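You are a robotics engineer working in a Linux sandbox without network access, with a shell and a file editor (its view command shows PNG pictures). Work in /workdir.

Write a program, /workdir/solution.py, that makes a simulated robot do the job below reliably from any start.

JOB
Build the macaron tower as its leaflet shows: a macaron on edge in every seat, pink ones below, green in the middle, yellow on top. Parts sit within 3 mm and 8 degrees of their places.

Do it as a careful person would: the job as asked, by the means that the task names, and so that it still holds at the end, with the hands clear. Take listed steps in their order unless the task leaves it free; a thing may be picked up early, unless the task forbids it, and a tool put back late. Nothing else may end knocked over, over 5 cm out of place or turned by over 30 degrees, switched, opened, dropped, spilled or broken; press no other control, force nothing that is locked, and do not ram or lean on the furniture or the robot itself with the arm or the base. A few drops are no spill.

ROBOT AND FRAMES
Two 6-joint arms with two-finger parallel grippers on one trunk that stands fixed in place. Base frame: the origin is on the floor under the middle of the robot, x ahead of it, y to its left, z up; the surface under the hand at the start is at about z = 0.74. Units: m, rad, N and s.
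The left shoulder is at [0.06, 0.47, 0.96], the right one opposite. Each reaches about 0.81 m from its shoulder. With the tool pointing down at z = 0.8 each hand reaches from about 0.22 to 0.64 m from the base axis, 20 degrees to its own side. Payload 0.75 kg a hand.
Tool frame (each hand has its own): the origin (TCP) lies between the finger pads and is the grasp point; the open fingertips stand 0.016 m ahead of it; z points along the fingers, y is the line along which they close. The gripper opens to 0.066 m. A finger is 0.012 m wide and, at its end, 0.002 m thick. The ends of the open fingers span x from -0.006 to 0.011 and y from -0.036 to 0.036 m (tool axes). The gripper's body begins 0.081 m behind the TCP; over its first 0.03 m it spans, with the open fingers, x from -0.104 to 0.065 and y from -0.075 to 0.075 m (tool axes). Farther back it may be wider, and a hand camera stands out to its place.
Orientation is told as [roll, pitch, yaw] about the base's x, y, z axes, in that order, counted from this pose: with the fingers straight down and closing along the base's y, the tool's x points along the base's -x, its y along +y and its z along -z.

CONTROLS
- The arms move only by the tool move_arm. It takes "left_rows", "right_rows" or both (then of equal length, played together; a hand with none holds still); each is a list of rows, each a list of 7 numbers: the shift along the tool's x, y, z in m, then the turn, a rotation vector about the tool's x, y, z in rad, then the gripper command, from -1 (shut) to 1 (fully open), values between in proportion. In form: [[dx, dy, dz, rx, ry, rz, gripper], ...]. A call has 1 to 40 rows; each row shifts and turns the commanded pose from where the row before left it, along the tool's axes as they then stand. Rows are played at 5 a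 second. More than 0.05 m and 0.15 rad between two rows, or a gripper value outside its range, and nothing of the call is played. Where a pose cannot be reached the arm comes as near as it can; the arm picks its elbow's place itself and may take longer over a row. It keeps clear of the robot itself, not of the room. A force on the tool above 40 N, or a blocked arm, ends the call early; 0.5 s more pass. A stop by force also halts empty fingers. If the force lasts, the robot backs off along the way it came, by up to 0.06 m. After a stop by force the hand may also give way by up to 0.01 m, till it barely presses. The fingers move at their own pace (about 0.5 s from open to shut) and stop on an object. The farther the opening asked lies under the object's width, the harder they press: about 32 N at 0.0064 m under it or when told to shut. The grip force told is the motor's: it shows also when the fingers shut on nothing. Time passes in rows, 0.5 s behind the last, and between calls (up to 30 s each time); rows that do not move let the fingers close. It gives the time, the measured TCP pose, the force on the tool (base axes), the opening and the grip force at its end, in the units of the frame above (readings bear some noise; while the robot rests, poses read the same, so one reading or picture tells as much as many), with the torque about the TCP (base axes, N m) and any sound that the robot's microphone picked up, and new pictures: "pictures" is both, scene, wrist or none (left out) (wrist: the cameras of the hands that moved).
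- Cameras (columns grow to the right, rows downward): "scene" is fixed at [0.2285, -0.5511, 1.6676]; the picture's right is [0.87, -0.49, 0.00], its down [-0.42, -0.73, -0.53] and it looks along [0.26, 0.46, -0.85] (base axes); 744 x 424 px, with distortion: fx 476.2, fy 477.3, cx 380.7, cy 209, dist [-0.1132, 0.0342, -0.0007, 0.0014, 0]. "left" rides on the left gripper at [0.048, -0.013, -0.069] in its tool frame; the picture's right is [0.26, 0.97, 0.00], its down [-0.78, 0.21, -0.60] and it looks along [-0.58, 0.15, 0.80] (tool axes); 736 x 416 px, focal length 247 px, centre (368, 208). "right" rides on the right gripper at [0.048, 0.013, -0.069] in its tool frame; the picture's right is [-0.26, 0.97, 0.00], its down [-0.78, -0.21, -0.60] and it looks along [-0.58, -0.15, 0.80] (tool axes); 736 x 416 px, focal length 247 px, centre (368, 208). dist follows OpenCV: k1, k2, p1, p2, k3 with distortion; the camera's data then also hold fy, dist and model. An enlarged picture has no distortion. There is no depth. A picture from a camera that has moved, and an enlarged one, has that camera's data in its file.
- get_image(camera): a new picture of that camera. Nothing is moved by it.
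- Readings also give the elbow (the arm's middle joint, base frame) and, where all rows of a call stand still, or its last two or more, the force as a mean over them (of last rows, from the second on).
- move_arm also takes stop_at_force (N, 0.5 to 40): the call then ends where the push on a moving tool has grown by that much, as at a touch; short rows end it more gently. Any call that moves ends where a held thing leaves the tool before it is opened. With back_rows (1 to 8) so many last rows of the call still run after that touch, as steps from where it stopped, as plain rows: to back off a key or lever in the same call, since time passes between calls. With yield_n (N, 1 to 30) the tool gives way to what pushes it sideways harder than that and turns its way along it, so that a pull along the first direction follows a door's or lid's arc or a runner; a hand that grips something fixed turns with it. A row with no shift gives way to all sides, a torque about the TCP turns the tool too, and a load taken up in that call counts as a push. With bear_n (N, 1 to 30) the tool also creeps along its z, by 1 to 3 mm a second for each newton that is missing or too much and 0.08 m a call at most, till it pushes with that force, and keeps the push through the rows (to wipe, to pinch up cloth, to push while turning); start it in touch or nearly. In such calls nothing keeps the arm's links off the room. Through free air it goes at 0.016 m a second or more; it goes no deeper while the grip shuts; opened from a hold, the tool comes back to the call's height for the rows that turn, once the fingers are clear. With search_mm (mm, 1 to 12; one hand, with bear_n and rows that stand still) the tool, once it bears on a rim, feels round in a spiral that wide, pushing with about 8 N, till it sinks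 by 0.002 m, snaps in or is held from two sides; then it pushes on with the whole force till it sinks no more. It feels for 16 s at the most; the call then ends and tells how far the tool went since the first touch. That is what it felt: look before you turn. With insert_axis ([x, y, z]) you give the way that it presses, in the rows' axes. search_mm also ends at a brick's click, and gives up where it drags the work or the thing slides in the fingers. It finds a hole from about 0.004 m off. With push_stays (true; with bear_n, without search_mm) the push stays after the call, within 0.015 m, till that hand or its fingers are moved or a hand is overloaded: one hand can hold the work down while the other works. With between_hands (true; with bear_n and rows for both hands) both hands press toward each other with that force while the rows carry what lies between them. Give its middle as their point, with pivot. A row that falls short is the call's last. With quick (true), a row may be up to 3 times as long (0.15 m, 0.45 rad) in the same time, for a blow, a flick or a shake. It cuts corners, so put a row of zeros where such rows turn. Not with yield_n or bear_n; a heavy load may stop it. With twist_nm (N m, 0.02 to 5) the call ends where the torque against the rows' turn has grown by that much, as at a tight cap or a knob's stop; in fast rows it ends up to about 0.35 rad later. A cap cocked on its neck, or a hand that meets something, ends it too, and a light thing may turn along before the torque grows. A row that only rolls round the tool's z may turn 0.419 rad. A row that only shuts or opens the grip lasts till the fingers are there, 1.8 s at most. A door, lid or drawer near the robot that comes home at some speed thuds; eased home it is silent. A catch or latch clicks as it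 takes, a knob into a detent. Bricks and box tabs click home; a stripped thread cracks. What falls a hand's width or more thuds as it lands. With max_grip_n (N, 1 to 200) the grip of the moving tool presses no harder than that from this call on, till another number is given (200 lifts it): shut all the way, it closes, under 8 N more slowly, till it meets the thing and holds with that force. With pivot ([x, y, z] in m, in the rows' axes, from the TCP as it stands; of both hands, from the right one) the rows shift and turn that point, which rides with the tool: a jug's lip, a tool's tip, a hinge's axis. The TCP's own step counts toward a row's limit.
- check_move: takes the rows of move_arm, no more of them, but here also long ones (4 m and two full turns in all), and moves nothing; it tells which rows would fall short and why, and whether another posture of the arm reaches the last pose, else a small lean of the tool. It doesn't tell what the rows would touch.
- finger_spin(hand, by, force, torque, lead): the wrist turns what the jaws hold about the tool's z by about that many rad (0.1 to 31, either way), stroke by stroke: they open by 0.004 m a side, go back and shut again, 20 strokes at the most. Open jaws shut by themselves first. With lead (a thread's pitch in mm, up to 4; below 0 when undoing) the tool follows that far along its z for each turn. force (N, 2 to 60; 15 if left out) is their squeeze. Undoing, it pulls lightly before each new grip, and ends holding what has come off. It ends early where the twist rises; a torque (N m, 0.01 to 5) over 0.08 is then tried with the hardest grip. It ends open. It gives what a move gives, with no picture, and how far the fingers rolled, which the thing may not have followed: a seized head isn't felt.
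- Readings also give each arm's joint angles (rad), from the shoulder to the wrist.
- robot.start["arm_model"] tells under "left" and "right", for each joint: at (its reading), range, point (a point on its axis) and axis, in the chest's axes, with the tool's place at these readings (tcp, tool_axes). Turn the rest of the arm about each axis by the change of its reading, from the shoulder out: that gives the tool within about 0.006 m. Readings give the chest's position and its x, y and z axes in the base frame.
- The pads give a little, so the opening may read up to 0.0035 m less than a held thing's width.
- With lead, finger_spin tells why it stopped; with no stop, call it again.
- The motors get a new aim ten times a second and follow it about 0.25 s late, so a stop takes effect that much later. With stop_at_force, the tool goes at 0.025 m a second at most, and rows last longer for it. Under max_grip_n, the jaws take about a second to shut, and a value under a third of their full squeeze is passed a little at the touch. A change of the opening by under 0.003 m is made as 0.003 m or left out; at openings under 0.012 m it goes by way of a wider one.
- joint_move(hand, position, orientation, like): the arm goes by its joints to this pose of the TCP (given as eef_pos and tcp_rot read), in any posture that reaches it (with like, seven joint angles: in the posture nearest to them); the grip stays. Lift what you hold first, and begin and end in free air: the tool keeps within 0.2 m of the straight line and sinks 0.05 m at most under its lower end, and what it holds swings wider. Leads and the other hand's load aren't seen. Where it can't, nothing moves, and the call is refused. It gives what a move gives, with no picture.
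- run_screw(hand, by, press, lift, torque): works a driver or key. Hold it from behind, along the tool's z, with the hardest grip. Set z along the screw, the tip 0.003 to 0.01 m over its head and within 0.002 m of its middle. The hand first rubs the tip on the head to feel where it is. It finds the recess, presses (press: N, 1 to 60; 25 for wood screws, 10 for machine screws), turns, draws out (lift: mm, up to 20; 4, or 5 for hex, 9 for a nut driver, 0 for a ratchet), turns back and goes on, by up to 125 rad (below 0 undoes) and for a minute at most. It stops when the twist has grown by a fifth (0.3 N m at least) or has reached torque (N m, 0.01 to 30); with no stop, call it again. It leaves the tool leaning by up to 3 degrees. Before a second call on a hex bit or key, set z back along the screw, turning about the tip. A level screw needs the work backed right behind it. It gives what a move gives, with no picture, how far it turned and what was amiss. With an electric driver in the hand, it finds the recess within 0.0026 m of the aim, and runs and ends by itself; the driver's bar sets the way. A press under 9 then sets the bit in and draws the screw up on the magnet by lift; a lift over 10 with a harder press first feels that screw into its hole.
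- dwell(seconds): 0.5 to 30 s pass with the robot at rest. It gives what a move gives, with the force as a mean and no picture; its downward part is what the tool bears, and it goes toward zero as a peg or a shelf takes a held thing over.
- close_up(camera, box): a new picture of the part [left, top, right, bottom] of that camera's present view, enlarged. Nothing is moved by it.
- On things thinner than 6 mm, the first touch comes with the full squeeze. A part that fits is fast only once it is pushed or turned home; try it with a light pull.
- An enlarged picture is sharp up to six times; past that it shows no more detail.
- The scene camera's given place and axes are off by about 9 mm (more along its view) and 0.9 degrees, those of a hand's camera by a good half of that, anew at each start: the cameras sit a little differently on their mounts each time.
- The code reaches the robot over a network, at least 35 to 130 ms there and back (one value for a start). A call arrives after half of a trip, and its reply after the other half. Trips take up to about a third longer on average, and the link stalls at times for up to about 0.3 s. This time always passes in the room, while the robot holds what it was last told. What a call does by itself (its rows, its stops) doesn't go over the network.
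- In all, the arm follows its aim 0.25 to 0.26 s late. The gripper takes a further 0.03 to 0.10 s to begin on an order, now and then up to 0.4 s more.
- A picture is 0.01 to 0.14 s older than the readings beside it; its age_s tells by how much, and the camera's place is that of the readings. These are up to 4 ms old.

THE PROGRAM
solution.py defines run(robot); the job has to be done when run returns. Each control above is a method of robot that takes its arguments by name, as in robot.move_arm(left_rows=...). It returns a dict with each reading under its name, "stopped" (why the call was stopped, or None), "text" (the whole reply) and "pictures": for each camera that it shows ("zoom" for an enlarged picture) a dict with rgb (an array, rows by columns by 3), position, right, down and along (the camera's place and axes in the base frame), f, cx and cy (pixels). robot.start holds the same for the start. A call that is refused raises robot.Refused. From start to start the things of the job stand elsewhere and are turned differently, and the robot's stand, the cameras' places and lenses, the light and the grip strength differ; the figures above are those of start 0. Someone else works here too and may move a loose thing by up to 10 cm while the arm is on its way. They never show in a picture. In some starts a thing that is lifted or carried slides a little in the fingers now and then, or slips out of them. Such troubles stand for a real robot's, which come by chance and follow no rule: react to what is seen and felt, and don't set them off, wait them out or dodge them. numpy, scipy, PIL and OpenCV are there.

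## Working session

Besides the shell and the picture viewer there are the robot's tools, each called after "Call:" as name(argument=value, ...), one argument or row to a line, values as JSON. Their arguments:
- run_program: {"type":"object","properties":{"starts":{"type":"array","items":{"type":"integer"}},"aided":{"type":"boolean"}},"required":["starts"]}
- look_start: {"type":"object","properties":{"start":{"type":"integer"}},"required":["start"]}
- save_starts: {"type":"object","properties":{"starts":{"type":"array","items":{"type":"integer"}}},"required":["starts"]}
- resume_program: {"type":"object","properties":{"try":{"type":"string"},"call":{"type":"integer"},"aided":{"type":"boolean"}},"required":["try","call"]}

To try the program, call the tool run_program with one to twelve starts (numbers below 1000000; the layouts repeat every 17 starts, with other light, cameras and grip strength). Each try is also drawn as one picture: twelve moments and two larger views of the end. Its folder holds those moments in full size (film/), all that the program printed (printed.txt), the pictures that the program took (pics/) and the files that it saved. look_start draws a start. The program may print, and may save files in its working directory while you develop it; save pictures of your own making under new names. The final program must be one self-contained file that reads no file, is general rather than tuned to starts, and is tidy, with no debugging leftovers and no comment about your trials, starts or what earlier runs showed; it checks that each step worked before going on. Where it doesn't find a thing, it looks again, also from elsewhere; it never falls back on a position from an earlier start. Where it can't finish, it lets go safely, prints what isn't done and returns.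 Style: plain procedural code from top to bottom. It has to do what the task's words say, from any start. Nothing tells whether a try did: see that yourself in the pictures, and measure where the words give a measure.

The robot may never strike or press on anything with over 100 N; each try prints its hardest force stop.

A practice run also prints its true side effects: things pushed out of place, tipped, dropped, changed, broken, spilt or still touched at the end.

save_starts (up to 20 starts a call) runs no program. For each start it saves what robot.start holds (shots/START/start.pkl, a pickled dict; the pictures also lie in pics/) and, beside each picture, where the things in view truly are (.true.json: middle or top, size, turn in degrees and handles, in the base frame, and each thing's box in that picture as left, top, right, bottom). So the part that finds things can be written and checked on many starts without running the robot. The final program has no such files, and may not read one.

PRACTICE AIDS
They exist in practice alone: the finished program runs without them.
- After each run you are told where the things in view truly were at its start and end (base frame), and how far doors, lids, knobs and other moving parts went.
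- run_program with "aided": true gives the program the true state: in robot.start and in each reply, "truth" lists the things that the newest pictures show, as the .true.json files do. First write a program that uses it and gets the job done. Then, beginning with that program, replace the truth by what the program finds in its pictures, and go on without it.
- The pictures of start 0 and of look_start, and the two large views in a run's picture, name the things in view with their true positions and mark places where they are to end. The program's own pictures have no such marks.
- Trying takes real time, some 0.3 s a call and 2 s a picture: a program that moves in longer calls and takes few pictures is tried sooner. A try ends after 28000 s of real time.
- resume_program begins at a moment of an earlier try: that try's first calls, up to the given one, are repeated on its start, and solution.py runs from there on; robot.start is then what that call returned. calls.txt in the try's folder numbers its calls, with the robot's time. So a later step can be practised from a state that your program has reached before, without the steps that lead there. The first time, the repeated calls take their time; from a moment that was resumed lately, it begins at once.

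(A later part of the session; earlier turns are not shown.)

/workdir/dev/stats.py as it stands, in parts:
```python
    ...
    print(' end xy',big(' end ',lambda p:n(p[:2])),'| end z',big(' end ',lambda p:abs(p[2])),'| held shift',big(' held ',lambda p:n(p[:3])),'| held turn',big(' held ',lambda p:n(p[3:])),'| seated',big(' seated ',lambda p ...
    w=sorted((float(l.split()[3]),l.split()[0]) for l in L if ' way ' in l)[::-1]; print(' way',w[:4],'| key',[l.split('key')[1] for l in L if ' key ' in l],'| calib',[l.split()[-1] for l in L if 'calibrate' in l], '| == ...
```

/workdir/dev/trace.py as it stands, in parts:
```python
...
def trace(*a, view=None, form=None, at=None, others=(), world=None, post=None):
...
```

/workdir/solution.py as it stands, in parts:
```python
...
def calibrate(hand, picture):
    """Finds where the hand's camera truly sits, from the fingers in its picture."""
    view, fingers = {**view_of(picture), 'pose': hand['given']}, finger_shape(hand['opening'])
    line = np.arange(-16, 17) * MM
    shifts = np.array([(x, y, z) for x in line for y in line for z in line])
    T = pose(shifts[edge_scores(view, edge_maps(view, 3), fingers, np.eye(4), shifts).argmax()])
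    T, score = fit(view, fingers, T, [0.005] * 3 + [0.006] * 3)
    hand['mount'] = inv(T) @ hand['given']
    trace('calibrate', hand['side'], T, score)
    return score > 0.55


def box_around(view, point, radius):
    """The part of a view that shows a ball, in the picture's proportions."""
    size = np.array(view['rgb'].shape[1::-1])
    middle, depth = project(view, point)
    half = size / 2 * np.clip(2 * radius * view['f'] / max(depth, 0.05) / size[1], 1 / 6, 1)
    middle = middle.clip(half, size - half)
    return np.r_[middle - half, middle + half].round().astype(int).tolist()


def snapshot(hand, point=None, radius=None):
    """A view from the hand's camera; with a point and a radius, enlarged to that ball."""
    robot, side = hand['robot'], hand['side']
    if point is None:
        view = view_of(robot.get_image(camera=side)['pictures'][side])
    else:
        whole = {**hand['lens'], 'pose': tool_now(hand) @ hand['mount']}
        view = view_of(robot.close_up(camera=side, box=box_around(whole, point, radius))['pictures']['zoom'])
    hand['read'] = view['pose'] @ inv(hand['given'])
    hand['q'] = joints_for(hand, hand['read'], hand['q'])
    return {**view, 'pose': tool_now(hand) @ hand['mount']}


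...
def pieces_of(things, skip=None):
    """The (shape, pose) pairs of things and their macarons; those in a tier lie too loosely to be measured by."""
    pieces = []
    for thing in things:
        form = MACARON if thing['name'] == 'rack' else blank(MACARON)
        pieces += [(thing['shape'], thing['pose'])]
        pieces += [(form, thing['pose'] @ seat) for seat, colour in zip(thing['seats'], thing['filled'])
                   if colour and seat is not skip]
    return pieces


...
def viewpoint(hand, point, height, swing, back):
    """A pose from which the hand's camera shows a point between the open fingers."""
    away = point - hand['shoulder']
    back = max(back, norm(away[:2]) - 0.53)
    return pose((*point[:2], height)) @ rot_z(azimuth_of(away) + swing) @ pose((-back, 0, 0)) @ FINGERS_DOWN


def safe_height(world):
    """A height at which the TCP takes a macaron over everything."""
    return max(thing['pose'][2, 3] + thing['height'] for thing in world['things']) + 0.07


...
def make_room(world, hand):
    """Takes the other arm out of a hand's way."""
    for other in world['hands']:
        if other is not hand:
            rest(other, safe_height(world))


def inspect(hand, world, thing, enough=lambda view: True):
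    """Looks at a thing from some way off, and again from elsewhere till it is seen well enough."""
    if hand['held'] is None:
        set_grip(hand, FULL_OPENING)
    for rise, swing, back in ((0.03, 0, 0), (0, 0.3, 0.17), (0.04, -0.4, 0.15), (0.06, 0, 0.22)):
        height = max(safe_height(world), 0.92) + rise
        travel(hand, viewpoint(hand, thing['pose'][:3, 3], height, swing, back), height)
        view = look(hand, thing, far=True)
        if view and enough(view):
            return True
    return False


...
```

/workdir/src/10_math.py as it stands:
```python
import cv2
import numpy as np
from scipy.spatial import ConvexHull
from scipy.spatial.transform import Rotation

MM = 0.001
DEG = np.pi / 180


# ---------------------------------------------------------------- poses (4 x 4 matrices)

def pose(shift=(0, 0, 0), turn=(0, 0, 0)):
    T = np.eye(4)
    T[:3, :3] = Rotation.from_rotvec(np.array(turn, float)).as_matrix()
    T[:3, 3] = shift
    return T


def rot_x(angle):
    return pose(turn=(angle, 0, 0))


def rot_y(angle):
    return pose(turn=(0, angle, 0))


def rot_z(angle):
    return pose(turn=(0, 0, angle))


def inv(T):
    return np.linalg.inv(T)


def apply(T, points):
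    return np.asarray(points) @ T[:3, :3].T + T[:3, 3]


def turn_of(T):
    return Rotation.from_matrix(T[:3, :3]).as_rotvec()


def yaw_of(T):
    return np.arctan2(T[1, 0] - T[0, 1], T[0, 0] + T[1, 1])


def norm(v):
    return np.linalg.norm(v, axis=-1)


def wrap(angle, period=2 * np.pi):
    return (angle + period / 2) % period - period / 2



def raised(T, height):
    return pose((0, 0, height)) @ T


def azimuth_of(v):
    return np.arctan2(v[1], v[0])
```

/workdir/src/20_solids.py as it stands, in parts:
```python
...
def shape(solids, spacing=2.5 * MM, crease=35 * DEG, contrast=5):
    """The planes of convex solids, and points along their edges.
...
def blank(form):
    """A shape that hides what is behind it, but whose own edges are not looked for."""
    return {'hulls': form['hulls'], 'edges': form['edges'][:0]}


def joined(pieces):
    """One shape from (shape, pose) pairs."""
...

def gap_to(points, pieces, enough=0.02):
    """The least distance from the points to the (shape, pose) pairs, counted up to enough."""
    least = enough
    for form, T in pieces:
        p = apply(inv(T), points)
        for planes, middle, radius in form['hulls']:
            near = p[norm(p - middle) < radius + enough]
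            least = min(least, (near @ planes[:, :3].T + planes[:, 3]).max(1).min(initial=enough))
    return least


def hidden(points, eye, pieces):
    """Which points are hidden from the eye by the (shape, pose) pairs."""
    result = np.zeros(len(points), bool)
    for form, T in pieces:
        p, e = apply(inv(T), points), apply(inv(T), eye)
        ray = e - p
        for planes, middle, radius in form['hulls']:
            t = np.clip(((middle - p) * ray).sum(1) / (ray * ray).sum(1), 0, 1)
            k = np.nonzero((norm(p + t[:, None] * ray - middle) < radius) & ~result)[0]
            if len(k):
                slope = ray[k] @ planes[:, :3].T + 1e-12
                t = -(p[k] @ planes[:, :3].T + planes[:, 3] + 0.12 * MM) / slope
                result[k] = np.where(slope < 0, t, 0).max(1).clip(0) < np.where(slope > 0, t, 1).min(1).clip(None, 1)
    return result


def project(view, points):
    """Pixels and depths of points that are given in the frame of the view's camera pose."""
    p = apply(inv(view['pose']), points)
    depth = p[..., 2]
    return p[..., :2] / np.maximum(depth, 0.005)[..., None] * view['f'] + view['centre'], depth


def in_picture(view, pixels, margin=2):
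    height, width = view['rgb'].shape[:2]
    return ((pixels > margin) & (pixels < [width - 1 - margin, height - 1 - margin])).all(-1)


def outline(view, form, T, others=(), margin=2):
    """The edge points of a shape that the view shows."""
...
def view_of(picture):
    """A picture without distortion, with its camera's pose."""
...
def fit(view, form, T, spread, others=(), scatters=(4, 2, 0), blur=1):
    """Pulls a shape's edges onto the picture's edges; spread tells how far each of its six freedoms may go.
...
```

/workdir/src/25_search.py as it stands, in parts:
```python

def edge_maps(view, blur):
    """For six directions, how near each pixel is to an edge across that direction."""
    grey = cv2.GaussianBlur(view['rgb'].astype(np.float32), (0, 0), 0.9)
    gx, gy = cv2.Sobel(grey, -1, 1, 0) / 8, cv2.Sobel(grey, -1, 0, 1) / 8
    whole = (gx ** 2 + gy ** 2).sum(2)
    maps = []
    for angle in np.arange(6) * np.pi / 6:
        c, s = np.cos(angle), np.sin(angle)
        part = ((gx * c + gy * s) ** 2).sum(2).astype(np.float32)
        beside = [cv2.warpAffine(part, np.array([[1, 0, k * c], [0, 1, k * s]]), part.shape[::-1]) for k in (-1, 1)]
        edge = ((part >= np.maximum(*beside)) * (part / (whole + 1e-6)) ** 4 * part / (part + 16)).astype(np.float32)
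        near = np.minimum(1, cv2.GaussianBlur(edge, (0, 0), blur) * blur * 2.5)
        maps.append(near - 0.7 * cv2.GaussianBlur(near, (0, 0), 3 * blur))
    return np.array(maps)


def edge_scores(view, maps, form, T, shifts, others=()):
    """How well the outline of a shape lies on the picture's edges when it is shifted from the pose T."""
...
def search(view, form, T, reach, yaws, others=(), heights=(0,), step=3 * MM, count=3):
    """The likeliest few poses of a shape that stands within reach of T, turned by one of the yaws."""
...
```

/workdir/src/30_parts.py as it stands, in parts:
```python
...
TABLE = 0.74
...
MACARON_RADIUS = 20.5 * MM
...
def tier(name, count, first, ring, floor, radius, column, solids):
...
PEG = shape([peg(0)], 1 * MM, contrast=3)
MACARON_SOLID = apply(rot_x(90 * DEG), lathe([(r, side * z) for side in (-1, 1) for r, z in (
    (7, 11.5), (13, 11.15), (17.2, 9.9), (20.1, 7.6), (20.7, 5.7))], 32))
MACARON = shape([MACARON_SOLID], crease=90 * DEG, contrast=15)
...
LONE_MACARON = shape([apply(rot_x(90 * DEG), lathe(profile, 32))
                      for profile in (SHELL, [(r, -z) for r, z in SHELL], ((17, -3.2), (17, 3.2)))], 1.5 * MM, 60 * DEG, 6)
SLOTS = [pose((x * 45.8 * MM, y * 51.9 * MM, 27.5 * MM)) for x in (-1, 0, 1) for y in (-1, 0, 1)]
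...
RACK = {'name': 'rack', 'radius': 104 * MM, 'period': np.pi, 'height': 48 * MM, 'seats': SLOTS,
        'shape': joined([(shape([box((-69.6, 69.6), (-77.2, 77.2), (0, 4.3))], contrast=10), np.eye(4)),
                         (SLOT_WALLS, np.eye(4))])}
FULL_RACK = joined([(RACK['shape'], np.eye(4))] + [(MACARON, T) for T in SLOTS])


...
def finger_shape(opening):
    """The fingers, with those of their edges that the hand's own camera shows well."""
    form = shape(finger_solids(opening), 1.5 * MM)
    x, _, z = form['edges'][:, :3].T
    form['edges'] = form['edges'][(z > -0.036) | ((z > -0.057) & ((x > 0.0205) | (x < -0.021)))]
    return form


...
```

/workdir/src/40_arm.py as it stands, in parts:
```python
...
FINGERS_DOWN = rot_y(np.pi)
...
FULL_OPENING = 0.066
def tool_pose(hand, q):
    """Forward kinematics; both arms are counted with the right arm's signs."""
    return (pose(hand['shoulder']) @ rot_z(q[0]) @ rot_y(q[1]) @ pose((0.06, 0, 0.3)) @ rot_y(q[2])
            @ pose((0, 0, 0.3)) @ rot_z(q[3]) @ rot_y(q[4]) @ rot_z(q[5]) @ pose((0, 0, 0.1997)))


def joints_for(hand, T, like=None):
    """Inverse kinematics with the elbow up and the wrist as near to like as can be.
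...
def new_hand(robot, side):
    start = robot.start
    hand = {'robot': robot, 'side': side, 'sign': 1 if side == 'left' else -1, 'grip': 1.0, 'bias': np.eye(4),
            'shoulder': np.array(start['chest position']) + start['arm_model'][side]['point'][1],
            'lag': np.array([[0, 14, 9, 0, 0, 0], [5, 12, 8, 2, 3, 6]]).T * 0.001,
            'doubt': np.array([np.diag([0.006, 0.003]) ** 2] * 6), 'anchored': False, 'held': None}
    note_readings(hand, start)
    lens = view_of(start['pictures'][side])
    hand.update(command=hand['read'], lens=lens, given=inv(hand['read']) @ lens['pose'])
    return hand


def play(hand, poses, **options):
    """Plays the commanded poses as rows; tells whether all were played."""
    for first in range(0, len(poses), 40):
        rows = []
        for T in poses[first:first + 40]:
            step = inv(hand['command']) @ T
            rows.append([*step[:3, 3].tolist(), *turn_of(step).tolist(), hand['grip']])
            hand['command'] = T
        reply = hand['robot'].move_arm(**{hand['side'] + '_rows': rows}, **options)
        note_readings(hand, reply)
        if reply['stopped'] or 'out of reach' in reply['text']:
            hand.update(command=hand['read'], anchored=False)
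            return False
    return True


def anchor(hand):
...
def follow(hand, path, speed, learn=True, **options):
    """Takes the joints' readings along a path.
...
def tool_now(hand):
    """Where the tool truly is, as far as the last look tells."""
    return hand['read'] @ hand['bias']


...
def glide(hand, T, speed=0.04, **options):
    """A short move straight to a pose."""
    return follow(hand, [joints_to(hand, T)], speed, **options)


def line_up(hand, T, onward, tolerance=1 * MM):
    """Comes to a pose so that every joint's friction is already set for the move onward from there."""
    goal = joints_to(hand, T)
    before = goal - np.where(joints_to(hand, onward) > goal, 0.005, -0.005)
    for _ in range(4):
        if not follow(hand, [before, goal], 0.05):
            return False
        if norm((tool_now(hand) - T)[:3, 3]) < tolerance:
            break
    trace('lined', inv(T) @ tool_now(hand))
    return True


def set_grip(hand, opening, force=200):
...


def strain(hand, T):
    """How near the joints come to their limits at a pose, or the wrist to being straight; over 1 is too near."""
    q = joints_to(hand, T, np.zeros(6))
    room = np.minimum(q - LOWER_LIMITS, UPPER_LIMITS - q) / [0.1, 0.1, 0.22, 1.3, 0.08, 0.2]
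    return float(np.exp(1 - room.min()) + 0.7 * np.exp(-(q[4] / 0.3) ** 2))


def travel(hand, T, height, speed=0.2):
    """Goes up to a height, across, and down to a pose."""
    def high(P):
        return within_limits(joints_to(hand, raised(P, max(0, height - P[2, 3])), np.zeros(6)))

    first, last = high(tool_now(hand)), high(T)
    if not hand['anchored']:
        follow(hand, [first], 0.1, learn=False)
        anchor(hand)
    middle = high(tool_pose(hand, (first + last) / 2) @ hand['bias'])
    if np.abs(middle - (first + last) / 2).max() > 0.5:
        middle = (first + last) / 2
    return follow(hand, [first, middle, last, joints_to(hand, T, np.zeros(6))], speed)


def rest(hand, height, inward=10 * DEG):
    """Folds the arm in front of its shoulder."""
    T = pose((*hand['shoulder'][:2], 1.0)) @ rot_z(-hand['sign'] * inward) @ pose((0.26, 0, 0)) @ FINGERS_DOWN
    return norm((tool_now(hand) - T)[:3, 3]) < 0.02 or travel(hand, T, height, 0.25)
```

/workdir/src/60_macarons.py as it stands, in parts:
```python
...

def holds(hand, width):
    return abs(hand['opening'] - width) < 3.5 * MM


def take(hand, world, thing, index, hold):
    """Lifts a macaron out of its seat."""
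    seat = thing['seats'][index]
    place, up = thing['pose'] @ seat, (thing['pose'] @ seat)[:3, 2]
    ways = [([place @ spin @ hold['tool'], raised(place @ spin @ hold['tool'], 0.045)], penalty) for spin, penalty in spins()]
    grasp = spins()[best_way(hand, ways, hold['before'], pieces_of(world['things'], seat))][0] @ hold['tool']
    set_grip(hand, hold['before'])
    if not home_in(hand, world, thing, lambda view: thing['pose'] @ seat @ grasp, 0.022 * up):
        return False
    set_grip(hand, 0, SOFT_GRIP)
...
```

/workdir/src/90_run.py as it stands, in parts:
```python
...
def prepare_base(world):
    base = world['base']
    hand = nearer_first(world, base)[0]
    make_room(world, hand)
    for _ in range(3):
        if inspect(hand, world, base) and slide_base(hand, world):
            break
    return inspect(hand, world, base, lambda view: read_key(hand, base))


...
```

```bash
cd /workdir && mkdir -p bak && cp -r src bak/src_022 && python3 - <<'EOF'
def sub(f, a, b):
    s=open(f).read(); assert s.count(a)==1,(f,a,s.count(a)); open(f,'w').write(s.replace(a,b))
s=open('src/20_solids.py').read()
a=s.index('def gap_to('); b=s.index('def hidden(')
s=s[:a]+'''def gaps(points, pieces, enough=0.03):
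    """The distances from the points to the (shape, pose) pairs, counted up to enough; below 0 inside them."""
    least = np.full(len(points), enough)
    for form, T in pieces:
        p = apply(inv(T), points)
        for planes, middle, radius in form['hulls']:
            k = np.nonzero(norm(p - middle) < radius + enough)[0]
            least[k] = np.minimum(least[k], (p[k] @ planes[:, :3].T + planes[:, 3]).max(1))
    return least


'''+s[b:]
open('src/20_solids.py','w').write(s)

sub('src/10_math.py', "    return (angle + period / 2) % period - period / 2\n\n\n\n", "    return (angle + period / 2) % period - period / 2\n\n\n")
sub('src/10_math.py', "DEG = np.pi / 180\n", "DEG = np.pi / 180\nUP = np.array([0, 0, 1.0])\n")
sub('src/30_parts.py', "FULL_RACK = joined([(RACK['shape'], np.eye(4))] + [(MACARON, T) for T in SLOTS])\n",
 "STRAY = {'name': 'stray macaron', 'radius': MACARON_RADIUS, 'height': MACARON_RADIUS, 'seats': [np.eye(4)],\n         'shape': {'hulls': [], 'edges': MACARON['edges'][:0]}}\n")
sub('src/40_arm.py', "[[0, 14, 9, 0, 0, 0], [5, 12, 8, 2, 3, 6]]", "[[0, 14, 8, 0, 0, 0], [5, 13.5, 7.5, 2.5, 2, 5]]")
sub('src/40_arm.py', """            hand.update(command=hand['read'], anchored=False)
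            return False
""", """            hand.update(command=hand['read'], anchored=False)
            if 'left the tool' in reply['text']:
                hand['held'] = None
            return False
""")
sub('src/40_arm.py', """    for _ in range(4):
        if not follow(hand, [before, goal], 0.05):
""", """    for _ in range(3):
        if not (follow(hand, [before], 0.05) and follow(hand, [goal], 0.05)):
""")
sub('src/40_arm.py', """    first, last = high(tool_now(hand)), high(T)
""", """    hand['bias'] = np.eye(4)
    first, last = high(tool_now(hand)), high(T)
""")
sub('src/40_arm.py', "(first + last) / 2) @ hand['bias'])", "(first + last) / 2))")
sub('src/40_arm.py', "    return norm((tool_now(hand) - T)[:3, 3]) < 0.02 or travel(hand, T, height, 0.25)", "    return norm((tool_now(hand) - T)[:3, 3]) < 0.03 or travel(hand, T, height, 0.25)\n")
sub('src/40_arm.py', '''def strain(hand, T):''', '''def holds(hand, width):
    """Whether the fingers are shut on something of that width; if not, the hand counts as empty."""
    if abs(hand['opening'] - width) > 3.5 * MM:
        hand['held'] = None
    return hand['held'] is not None


def back_off(hand, way, distances):
    start = tool_now(hand)
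    return all(glide(hand, pose(way * distance) @ start, max(0.04, 2 * distance)) for distance in distances)


def strain(hand, T):''')
EOF
cat > src/50_seeing.py <<'EOF'

# ---------------------------------------------------------------- the things, and seeing them

UPRIGHT_SPREAD = [0.01, 0.01, 0.004, 0.01, 0.01, 0.1]
FREE_SPREAD = [0.02] * 3 + [0.1] * 3
SEEN, WELL_SEEN = 0.42, 0.52


def new_thing(kind, T, colour=None):
    """A thing knows the colours in its seats, and the group of things with which it is stacked."""
    thing = {**kind, 'pose': T, 'filled': [colour] * len(kind['seats']), 'fallen': kind is STRAY}
    thing['group'] = [thing]
    return thing


def pieces_of(things, skip=None):
    """The (shape, pose) pairs of things and their macarons; those in a tier lie too loosely to be measured by."""
    pieces = []
    for thing in things:
        form = MACARON if thing['name'] == 'rack' else blank(MACARON)
        pieces += [(thing['shape'], thing['pose'])]
        pieces += [(form, thing['pose'] @ seat) for seat, colour in zip(thing['seats'], thing['filled'])
                   if colour and seat is not skip]
    return pieces


def form_of(thing):
    """The shape of a thing's whole group, in the thing's frame."""
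    return joined([(piece, inv(thing['pose']) @ T) for piece, T in pieces_of(thing['group'])])


def move_group(thing, T):
    change = T @ inv(thing['pose'])
    for member in thing['group']:
        member['pose'] = change @ member['pose']


def in_hand(hand):
    """The (shape, pose) pairs of the fingers and of what they hold."""
    tool = tool_now(hand)
    return [(finger_shape(hand['opening']), tool)] + ([(hand['load'], tool @ hand['held'])] if hand['held'] is not None else [])


def calibrate(hand, picture):
    """Finds where the hand's camera truly sits, from the fingers in its picture."""
    view, fingers = {**view_of(picture), 'pose': hand['given']}, finger_shape(hand['opening'])
    shifts = cube(16 * MM, 1 * MM)
    T = pose(shifts[edge_scores(view, edge_maps(view, 3), fingers, np.eye(4), shifts).argmax()])
    T, score = fit(view, fingers, T, [0.005] * 3 + [0.006] * 3)
    hand['mount'] = inv(T) @ hand['given']
    trace('calibrate', hand['side'], T, score)
    return score > 0.55


def box_around(view, point, radius):
    """The part of a view that shows a ball, in the picture's proportions."""
    size = np.array(view['rgb'].shape[1::-1])
    middle, depth = project(view, point)
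    half = size / 2 * np.clip(2 * radius * view['f'] / max(depth, 0.05) / size[1], 1 / 6, 1)
    middle = middle.clip(half, size - half)
    return np.r_[middle - half, middle + half].round().astype(int).tolist()


def snapshot(hand, point=None, radius=None):
    """A view from the hand's camera; with a point and a radius, enlarged to that ball."""
    robot, side = hand['robot'], hand['side']
    if point is None:
        view = view_of(robot.get_image(camera=side)['pictures'][side])
    else:
        whole = {**hand['lens'], 'pose': tool_now(hand) @ hand['mount']}
        view = view_of(robot.close_up(camera=side, box=box_around(whole, point, radius))['pictures']['zoom'])
    hand['read'] = view['pose'] @ inv(hand['given'])
    hand['q'] = joints_for(hand, hand['read'], hand['q'])
    return {**view, 'pose': tool_now(hand) @ hand['mount']}


def locate(view, form, T, reach, yaws, others=(), heights=(-0.006, 0, 0.006), count=2):
    """The best fit of a shape near the pose T, and its score; a fit that shows far less of it than T counts less."""
    def shown(P):
        return outline(view, form, P, others)[:, 13].sum() + 1

    starts = search(view, form, T, reach, yaws, others, heights, 3 * MM if reach < 0.05 else 4 * MM, count)
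    fits = [fit(view, form, start, FREE_SPREAD, others, (6, 4, 2, 0)) for start in starts]
    return best_of((P, score * min(1, 2.5 * shown(P) / shown(T))) for P, score in fits)


def upright(T, height):
    return pose((T[0, 3], T[1, 3], height)) @ rot_z(yaw_of(T))


def yaws_for(kind, limit=np.pi):
    """Turns up to a limit, close enough for a search of that kind of thing."""
    limit = min(limit, kind['period'] / 2)
    return np.linspace(-limit, limit, 2 * int(np.ceil(limit * kind['radius'] / (15 * MM))) + 1)


def measure(hand, view, thing, others=(), reach=0.018, wider=True):
    """Measures a thing against the hand, and gives the view in the hand's corrected frame, or None.

    Things stand upright at a known height, so any tilt or rise is the error of the hand's readings."""
    tool, known, form, others = tool_now(hand), thing['pose'], form_of(thing), [*in_hand(hand), *others]
    T, score = locate(view, form, known, 0.018, np.array([-5, 0, 5]) * DEG, others)
    for limit, doubt in ((12 * DEG, 0), (np.pi, 0.1)):
        if wider and (score < WELL_SEEN or (reach > 0.018 and not doubt)):
            P, found = locate(view, form, known, 0.13, yaws_for(thing, limit), others, (-0.008, 0.008), 4)
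            T, score = (P, found) if found > score + doubt else (T, score)
    trace('look', thing['name'], inv(known) @ T, score, view=view, form=form, at=T, others=others)
    change = upright(T, 0) @ inv(T)
    change[:3, 3] = tool[:3, 3] - change[:3, :3] @ tool[:3, 3]
    change = raised(change, known[2, 3] - (change @ T)[2, 3])
    bias = hand['bias'] @ inv(tool) @ change @ tool
    if score < SEEN or norm(turn_of(bias)) > 12 * DEG or norm(bias[:3, 3]) > 0.025:
        return None
    move_group(thing, change @ T)
    hand['bias'] = bias
    return {**view, 'pose': change @ view['pose']}


def viewpoint(hand, point, height, swing, back):
    """A pose from which the hand's camera shows a point between the open fingers."""
    away = point - hand['shoulder']
    back = max(back, norm(away[:2]) - 0.53)
    return pose((*point[:2], height)) @ rot_z(azimuth_of(away) + swing) @ pose((-back, 0, 0)) @ FINGERS_DOWN


def safe_height(world):
    """A height at which the TCP takes a macaron over everything."""
    return max(thing['pose'][2, 3] + thing['height'] for thing in world['things']) + 0.07


def nearer_first(world, point):
    return sorted(world['hands'], key=lambda hand: norm(point - hand['shoulder']))


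def make_room(world, hand):
    """Takes the other arm out of a hand's way."""
    for other in world['hands']:
        if other is not hand:
            rest(other, safe_height(world))


def hover(hand, world, point, rise=0, swing=0, back=0):
    """Takes a hand to where its camera looks down at a point."""
    height = max(safe_height(world), 0.92) + rise
    make_room(world, hand)
    travel(hand, viewpoint(hand, point, height, swing, back), height)
    if hand['held'] is None and hand['grip'] < 1:
        set_grip(hand, FULL_OPENING)


VIEWPOINTS = ((0.03, 0, 0), (0, 0.3, 0.17), (0.04, -0.4, 0.15), (0.06, 0, 0.22))


def inspect(hand, world, thing, enough=lambda view: True):
    """Looks at a thing from some way off, and again from elsewhere till it is seen well enough."""
    for way in VIEWPOINTS:
        hover(hand, world, thing['pose'][:3, 3], *way)
        view = measure(hand, snapshot(hand), thing, reach=0.13)
        if view and enough(view):
            return True
    return False


def overviews(world, middle):
    """Views of the table, each with a function that enlarges it: the scene camera's, then the nearer hand's."""
    robot = world['robot']
    for inward in (65 * DEG, -10 * DEG):
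        for hand in world['hands']:
            rest(hand, max(1.0, safe_height(world)), inward)
        view = view_of(robot.get_image(camera='scene')['pictures']['scene'])
        yield view, lambda point, radius: view_of(
            robot.close_up(camera='scene', box=box_around(view, point, radius))['pictures']['zoom'])
    for aside in (-0.15, 0.15):
        point = middle + (0, aside, 0)
        hand = nearer_first(world, point)[0]
        hover(hand, world, point, 0.12, 0, 0.05)
        yield snapshot(hand), lambda point, radius: snapshot(hand, point, radius)


def spot(world, thing):
    """Searches a thing's whole part of the table for it."""
    form, (middle, reach) = form_of(thing), thing['region']
    for view, enlarge in overviews(world, middle):
        starts = search(view, form, pose(middle), reach, yaws_for(thing), step=5 * MM, count=6)
        fits = [fit(view, form, T, UPRIGHT_SPREAD, scatters=(2, 0)) for T in starts]
        for T, rough in sorted(fits, key=lambda result: -result[1])[:3]:
            zoom = enlarge(raised(T, 0.02)[:3, 3], 1.3 * thing['radius'])
            T, score = locate(zoom, form, T, 0.012, np.array([-6, 0, 6]) * DEG, heights=(0,))
            trace('scene', thing['name'], T, rough, score, view=zoom, form=form)
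            if score > WELL_SEEN:
                move_group(thing, upright(T, TABLE))
                return True
    return False


def find(hand, world, thing, enough=lambda view: True):
    """Inspects a thing where it was, and if it isn't there, wherever it is spotted."""
    return inspect(hand, world, thing, enough) or (
        hand['held'] is None and spot(world, thing['group'][0]) and inspect(hand, world, thing, enough))


def read_key(hand, thing):
    """Turns a tier's pose by whole seats till the model's peg lies on the true one; tells whether that is clear."""
    top = pose((0, 0, thing['column']))
    view = snapshot(hand, (thing['pose'] @ top)[:3, 3], 0.03)
    turns = [rot_z(angle) for angle in np.arange(0, 119 * DEG, thing['period'])]
    scores = [fit(view, PEG, thing['pose'] @ top @ turn, [0.001] * 3 + [0.005] * 3, blur=1.5)[1]
              for turn in turns]
    thing['pose'] = thing['pose'] @ turns[np.argmax(scores)]
    trace('key', thing['name'], np.array(scores), view=view, form=PEG, at=thing['pose'] @ top)
    return max(scores) > 1.2 * sorted(scores)[-2]
EOF
cat > src/55_colours.py <<'EOF'


# ---------------------------------------------------------------- seeing macarons

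SHELL_POINTS = MACARON_SOLID[abs(MACARON_SOLID[:, 1]) > 7 * MM]
AXES = [rot_z(azimuth) @ rot_x(rise * DEG) for rise, count, span in ((90, 1, 2), (62, 6, 2), (32, 10, 2), (0, 6, 1))
        for azimuth in np.arange(count) * span * np.pi / count]


def shell_pixels(view, T, others):
    """Rows and columns at which the view shows the shells of a macaron at the pose T."""
    points = apply(T, SHELL_POINTS)
    pixels = project(view, apply(T, 0.92 * SHELL_POINTS))[0]
    shown = in_picture(view, pixels) & ~hidden(points, view['pose'][:3, 3], [(MACARON, T), *others])
    return tuple(pixels[shown].round().astype(int).T[::-1])


def read_tints(hand, view, rack, tints):
    """Notes the logarithms of red, green and blue for the macarons of a full rack; tells whether all are known."""
    for k, seat in enumerate(rack['seats']):
        colours = view['rgb'][shell_pixels(view, rack['pose'] @ seat, in_hand(hand) + pieces_of([rack], seat))].astype(float)
        if tints[k] is None and len(colours) > 25:
            tints[k] = np.log(np.median(colours[colours.sum(1) >= np.median(colours.sum(1))], axis=0) + 1)
    return all(value is not None for value in tints)


def colour_map(view, colour):
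    """How far each pixel is off the greys and browns, from 0 to 1: toward pink, or else toward green and yellow."""
    cast = np.log(cv2.GaussianBlur(view['rgb'].astype(np.float32), (0, 0), 0.8) + 10) @ np.float32([-0.58, 1, -0.42])
    return np.clip((-10 if colour == 'pink' else 10) * (cast - np.median(cast)) - 0.4, 0, 1)


def colour_share(view, colour, T, others):
    """How much of a macaron at the pose T has that colour in the view, or None where it is hidden."""
    values = colour_map(view, colour)[shell_pixels(view, T, others)]
    return values.mean() if len(values) > 25 else None


def fit_macaron(view, colour, starts, shifts, others, slack=0.1, possible=lambda T: True):
    """The best fit of a macaron that lies shifted from one of the start poses, and its score."""
    blur = np.clip(1.5 * MM * view['f'] / norm((starts[0] - view['pose'])[:3, 3]), 1, 6)
    maps = edge_maps(view, blur) + edge_maps({'rgb': np.dstack([30 * colour_map(view, colour)] * 3)}, blur)
    scores = np.array([edge_scores(view, maps, LONE_MACARON, T, shifts, others) for T in starts])
    fits = [(starts[0], 0)]
    for k in np.argsort(-scores.max(1))[:12]:
        start = pose(shifts[scores[k].argmax()]) @ starts[k]
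        T, score = fit(view, LONE_MACARON, start, [0.005] * 3 + [slack, 1e-4, slack], others, (8, 4, 2, 0))
        if possible(T):
            fits.append((T, score * min(1, (colour_share(view, colour, T, others) or 0) / 0.7)))
    return best_of(fits)


def see_held(hand, view, around):
    """Measures how the macaron lies between the fingers."""
    tool = tool_now(hand)
    start, others = tool @ hand['held'], in_hand(hand)[:1] + around
    T, score = fit(view, LONE_MACARON, start, [0.004] * 3 + [0.1, 1e-4, 0.1], others, (10, 6, 3, 0))
    if score < 0.58:
        shifts = cube(18 * MM, 2 * MM)
        starts = [start @ rot_x(a) @ rot_z(b) for a in (0, -0.35, 0.35) for b in (0, -0.35, 0.35)]
        T, score = best_of([(T, score), fit_macaron(view, hand['colour'], starts, shifts[shifts[:, 1] == 0] @ tool[:3, :3].T, others)])
    trace('held', inv(start) @ T, (inv(tool) @ T)[:3, 3], score, view=view, form=LONE_MACARON, at=T, others=others)
    if score > 0.45:
        hand['held'] = inv(tool) @ T


def see_stray(hand, stray):
    """Measures a stray macaron against the hand, and gives the view, or None."""
    view, known = snapshot(hand, stray['pose'][:3, 3], 0.07), stray['pose']
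    if not stray['filled'][0]:
        return view
    T, score = fit_macaron(view, stray['filled'][0], [known], cube(24 * MM, 3 * MM), in_hand(hand))
    trace('stray', inv(known) @ T, score, view=view, form=LONE_MACARON, at=T, others=in_hand(hand))
    if score < 0.35:
        return None
    stray['pose'] = T
    return view


def sits_well(hand, view, thing, index, colour):
    """Whether a macaron of that colour is in its place in a seat; its distance from the camera is measured less well."""
    seat = thing['seats'][index]
    place, others = thing['pose'] @ seat, in_hand(hand) + pieces_of(thing['group'], seat)
    T, score = fit(view, LONE_MACARON, place, [0.003] * 3 + [0.08, 1e-4, 0.08], others, (6, 3, 0))
    shift, ray = (T - place)[:3, 3], (T - view['pose'])[:3, 3]
    shift -= 0.65 * ray * (shift @ ray) / (ray @ ray)
    share = colour_share(view, colour, T, others) or 0
    trace('seated', thing['name'], index, inv(place) @ T, round(norm(shift) / MM, 1), share, score, view=view, form=LONE_MACARON, at=T, others=others)
    return score > 0.5 and share > 0.5 and norm(shift) < 3 * MM and norm(turn_of(inv(place) @ T)) < 8 * DEG


def count_seats(hand, view, tier, shares):
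    """Notes how well each seat of a tier shows its macaron's colour; tells whether all do."""
    for k, seat in enumerate(tier['seats']):
        share = colour_share(view, tier['filled'][k], tier['pose'] @ seat, in_hand(hand) + pieces_of(tier['group'], seat))
        shares[k] = max(shares[k], share or 0)
    trace('count', tier['name'], np.array(shares))
    return min(shares) > 0.6


def odd_patches(hand, world, colour, point):
    """Directions from the hand's camera to patches of a colour, near a point, for which no known macaron accounts."""
    view = snapshot(hand)
    patches = colour_map(view, colour)
    for thing in sorted(world['things'], key=lambda thing: -norm(thing['pose'][:3, 3] - point)):
        if thing is not thing['group'][0] or thing['fallen']:
            continue
        seen = norm((thing['pose'][:3, 3] - point)[:2]) < thing['radius'] + 0.2 and measure(hand, view, thing, wider=False)
        view = seen or view
        for member in thing['group']:
            for seat, held in zip(member['seats'], member['filled']):
                pixels, depth = project(view, apply(member['pose'] @ seat, MACARON_SOLID * (1.1 if seen else 2)))
                if held and depth.min() > 0.02:
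                    cv2.fillConvexPoly(patches, cv2.convexHull(pixels.round().astype(np.int32)), 0)
    trace('patches', view={**view, 'rgb': (view['rgb'] * (0.35 + 0.65 * patches[..., None])).astype(np.uint8)}, form=MACARON, at=np.eye(4))
    patches, eye, rays = cv2.GaussianBlur(patches, (0, 0), 4), view['pose'][:3, 3], []
    while patches.max() > 0.5 and len(rays) < 4:
        row, column = np.unravel_index(patches.argmax(), patches.shape)
        part = cv2.connectedComponents(np.uint8(patches > 0.8 * patches.max()))[1]
        rows, columns = np.nonzero(part == part[row, column])
        middle = np.array([columns.mean(), rows.mean()])
        patches[cv2.dilate(np.uint8(part == part[row, column]), np.ones((13, 13))) > 0] = 0
        ray = view['pose'][:3, :3] @ np.r_[(middle - view['centre']) / view['f'], 1]
        if ray[2] < 0 and norm((eye + ray * (TABLE - eye[2]) / ray[2] - point)[:2]) < 0.22:
            rays.append(ray / -ray[2])
    return rays


def stray_along(hand, world, colour, ray):
    """The pose of a macaron that lies in a direction from the hand's camera, or None, and the view of it."""
    eye, pieces = (tool_now(hand) @ hand['mount'])[:3, 3], pieces_of(world['things'])
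    places = np.array([eye + ray * (eye[2] - z) for z in np.arange(TABLE + 0.012, safe_height(world) - 0.03, 0.012)])
    free = np.cumprod(gaps(places, pieces)[::-1] > 0)[::-1] > 0
    places = places[(gaps(places, pieces) > 0) & (np.minimum(gaps(places, pieces), places[:, 2] - TABLE) < 0.028)]
    if not len(places):
        return None, None
    view = snapshot(hand, places[0], 0.08)
    others = in_hand(hand) + [(form, T) for form, T in pieces if norm(places - T[:3, 3]).min() < 0.16]

    def support(T):
        points = apply(T, MACARON_SOLID)
        return min(gaps(points, others).min(), points[:, 2].min() - TABLE)

    shifts = cube(18 * MM, 3 * MM)
    shifts = shifts[abs(shifts @ ray / norm(ray)) < 4 * MM]
    T, score = fit_macaron(view, colour, [pose(place) @ axis for place in places for axis in AXES], shifts, others, 0.25,
                           lambda T: -7 * MM < support(T) < 15 * MM)
    trace('STRAY?', T[:3, 3], T[:3, 1], support(T), score, view=view, form=LONE_MACARON, at=T, others=others)
    if score < 0.45:
        return None, None
    sunk = TABLE - apply(T, MACARON_SOLID)[:, 2].min()
    return (pose(-ray * sunk) @ T if sunk > -7 * MM else T), view


def find_macaron(world, tier, colour):
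    """Searches the table for a macaron that is missing, outward from where it was last."""
    points = [np.array([x, y, TABLE]) for x in (0.27, 0.45, 0.63) for y in np.arange(-0.5, 0.51, 0.2)]
    last = np.r_[world['last place'][:2], TABLE]
    for point in [last] + sorted(points, key=lambda point: norm(point - last)):
        hand = nearer_first(world, point)[0]
        hover(hand, world, point, 0.04, 0, 0.02)
        for ray in odd_patches(hand, world, colour, point):
            T, view = stray_along(hand, world, colour, ray)
            if T is None:
                continue
            for thing in (tier, *world['racks']):
                for k, seat in enumerate(thing['seats']):
                    near = not thing['filled'][k] and norm((thing['pose'] @ seat - T)[:3, 3]) < 12 * MM
                    if near and sits_well(hand, view, thing, k, colour):
                        thing['filled'][k] = colour
                        return True
            world['things'].append(new_thing(STRAY, T, colour))
            return True
    return False
EOF
python3 - <<'EOF'
def sub(f, a, b):
    s=open(f).read(); assert s.count(a)==1,(f,a,s.count(a)); open(f,'w').write(s.replace(a,b))
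sub('/workdir/src/25_search.py', 'def edge_maps(view, blur):', '''
def cube(reach, step):
    """Shifts on a grid, as far as reach along each axis."""
    line = np.arange(-round(reach / step), round(reach / step) + 1) * step
    return np.array(np.meshgrid(line, line, line)).reshape(3, -1).T


def best_of(fits):
    return max(fits, key=lambda result: result[1])


def edge_maps(view, blur):''')
sub('/workdir/src/55_colours.py', "    free = np.cumprod(gaps(places, pieces)[::-1] > 0)[::-1] > 0\n    places = places[(gaps(places, pieces) > 0) & (np.minimum(gaps(places, pieces), places[:, 2] - TABLE) < 0.028)]\n",
"    room = np.minimum(gaps(places, pieces), places[:, 2] - TABLE)\n    places = places[(room > 0) & (room < 0.028)]\n")
EOF
```

```text
(no output)
```

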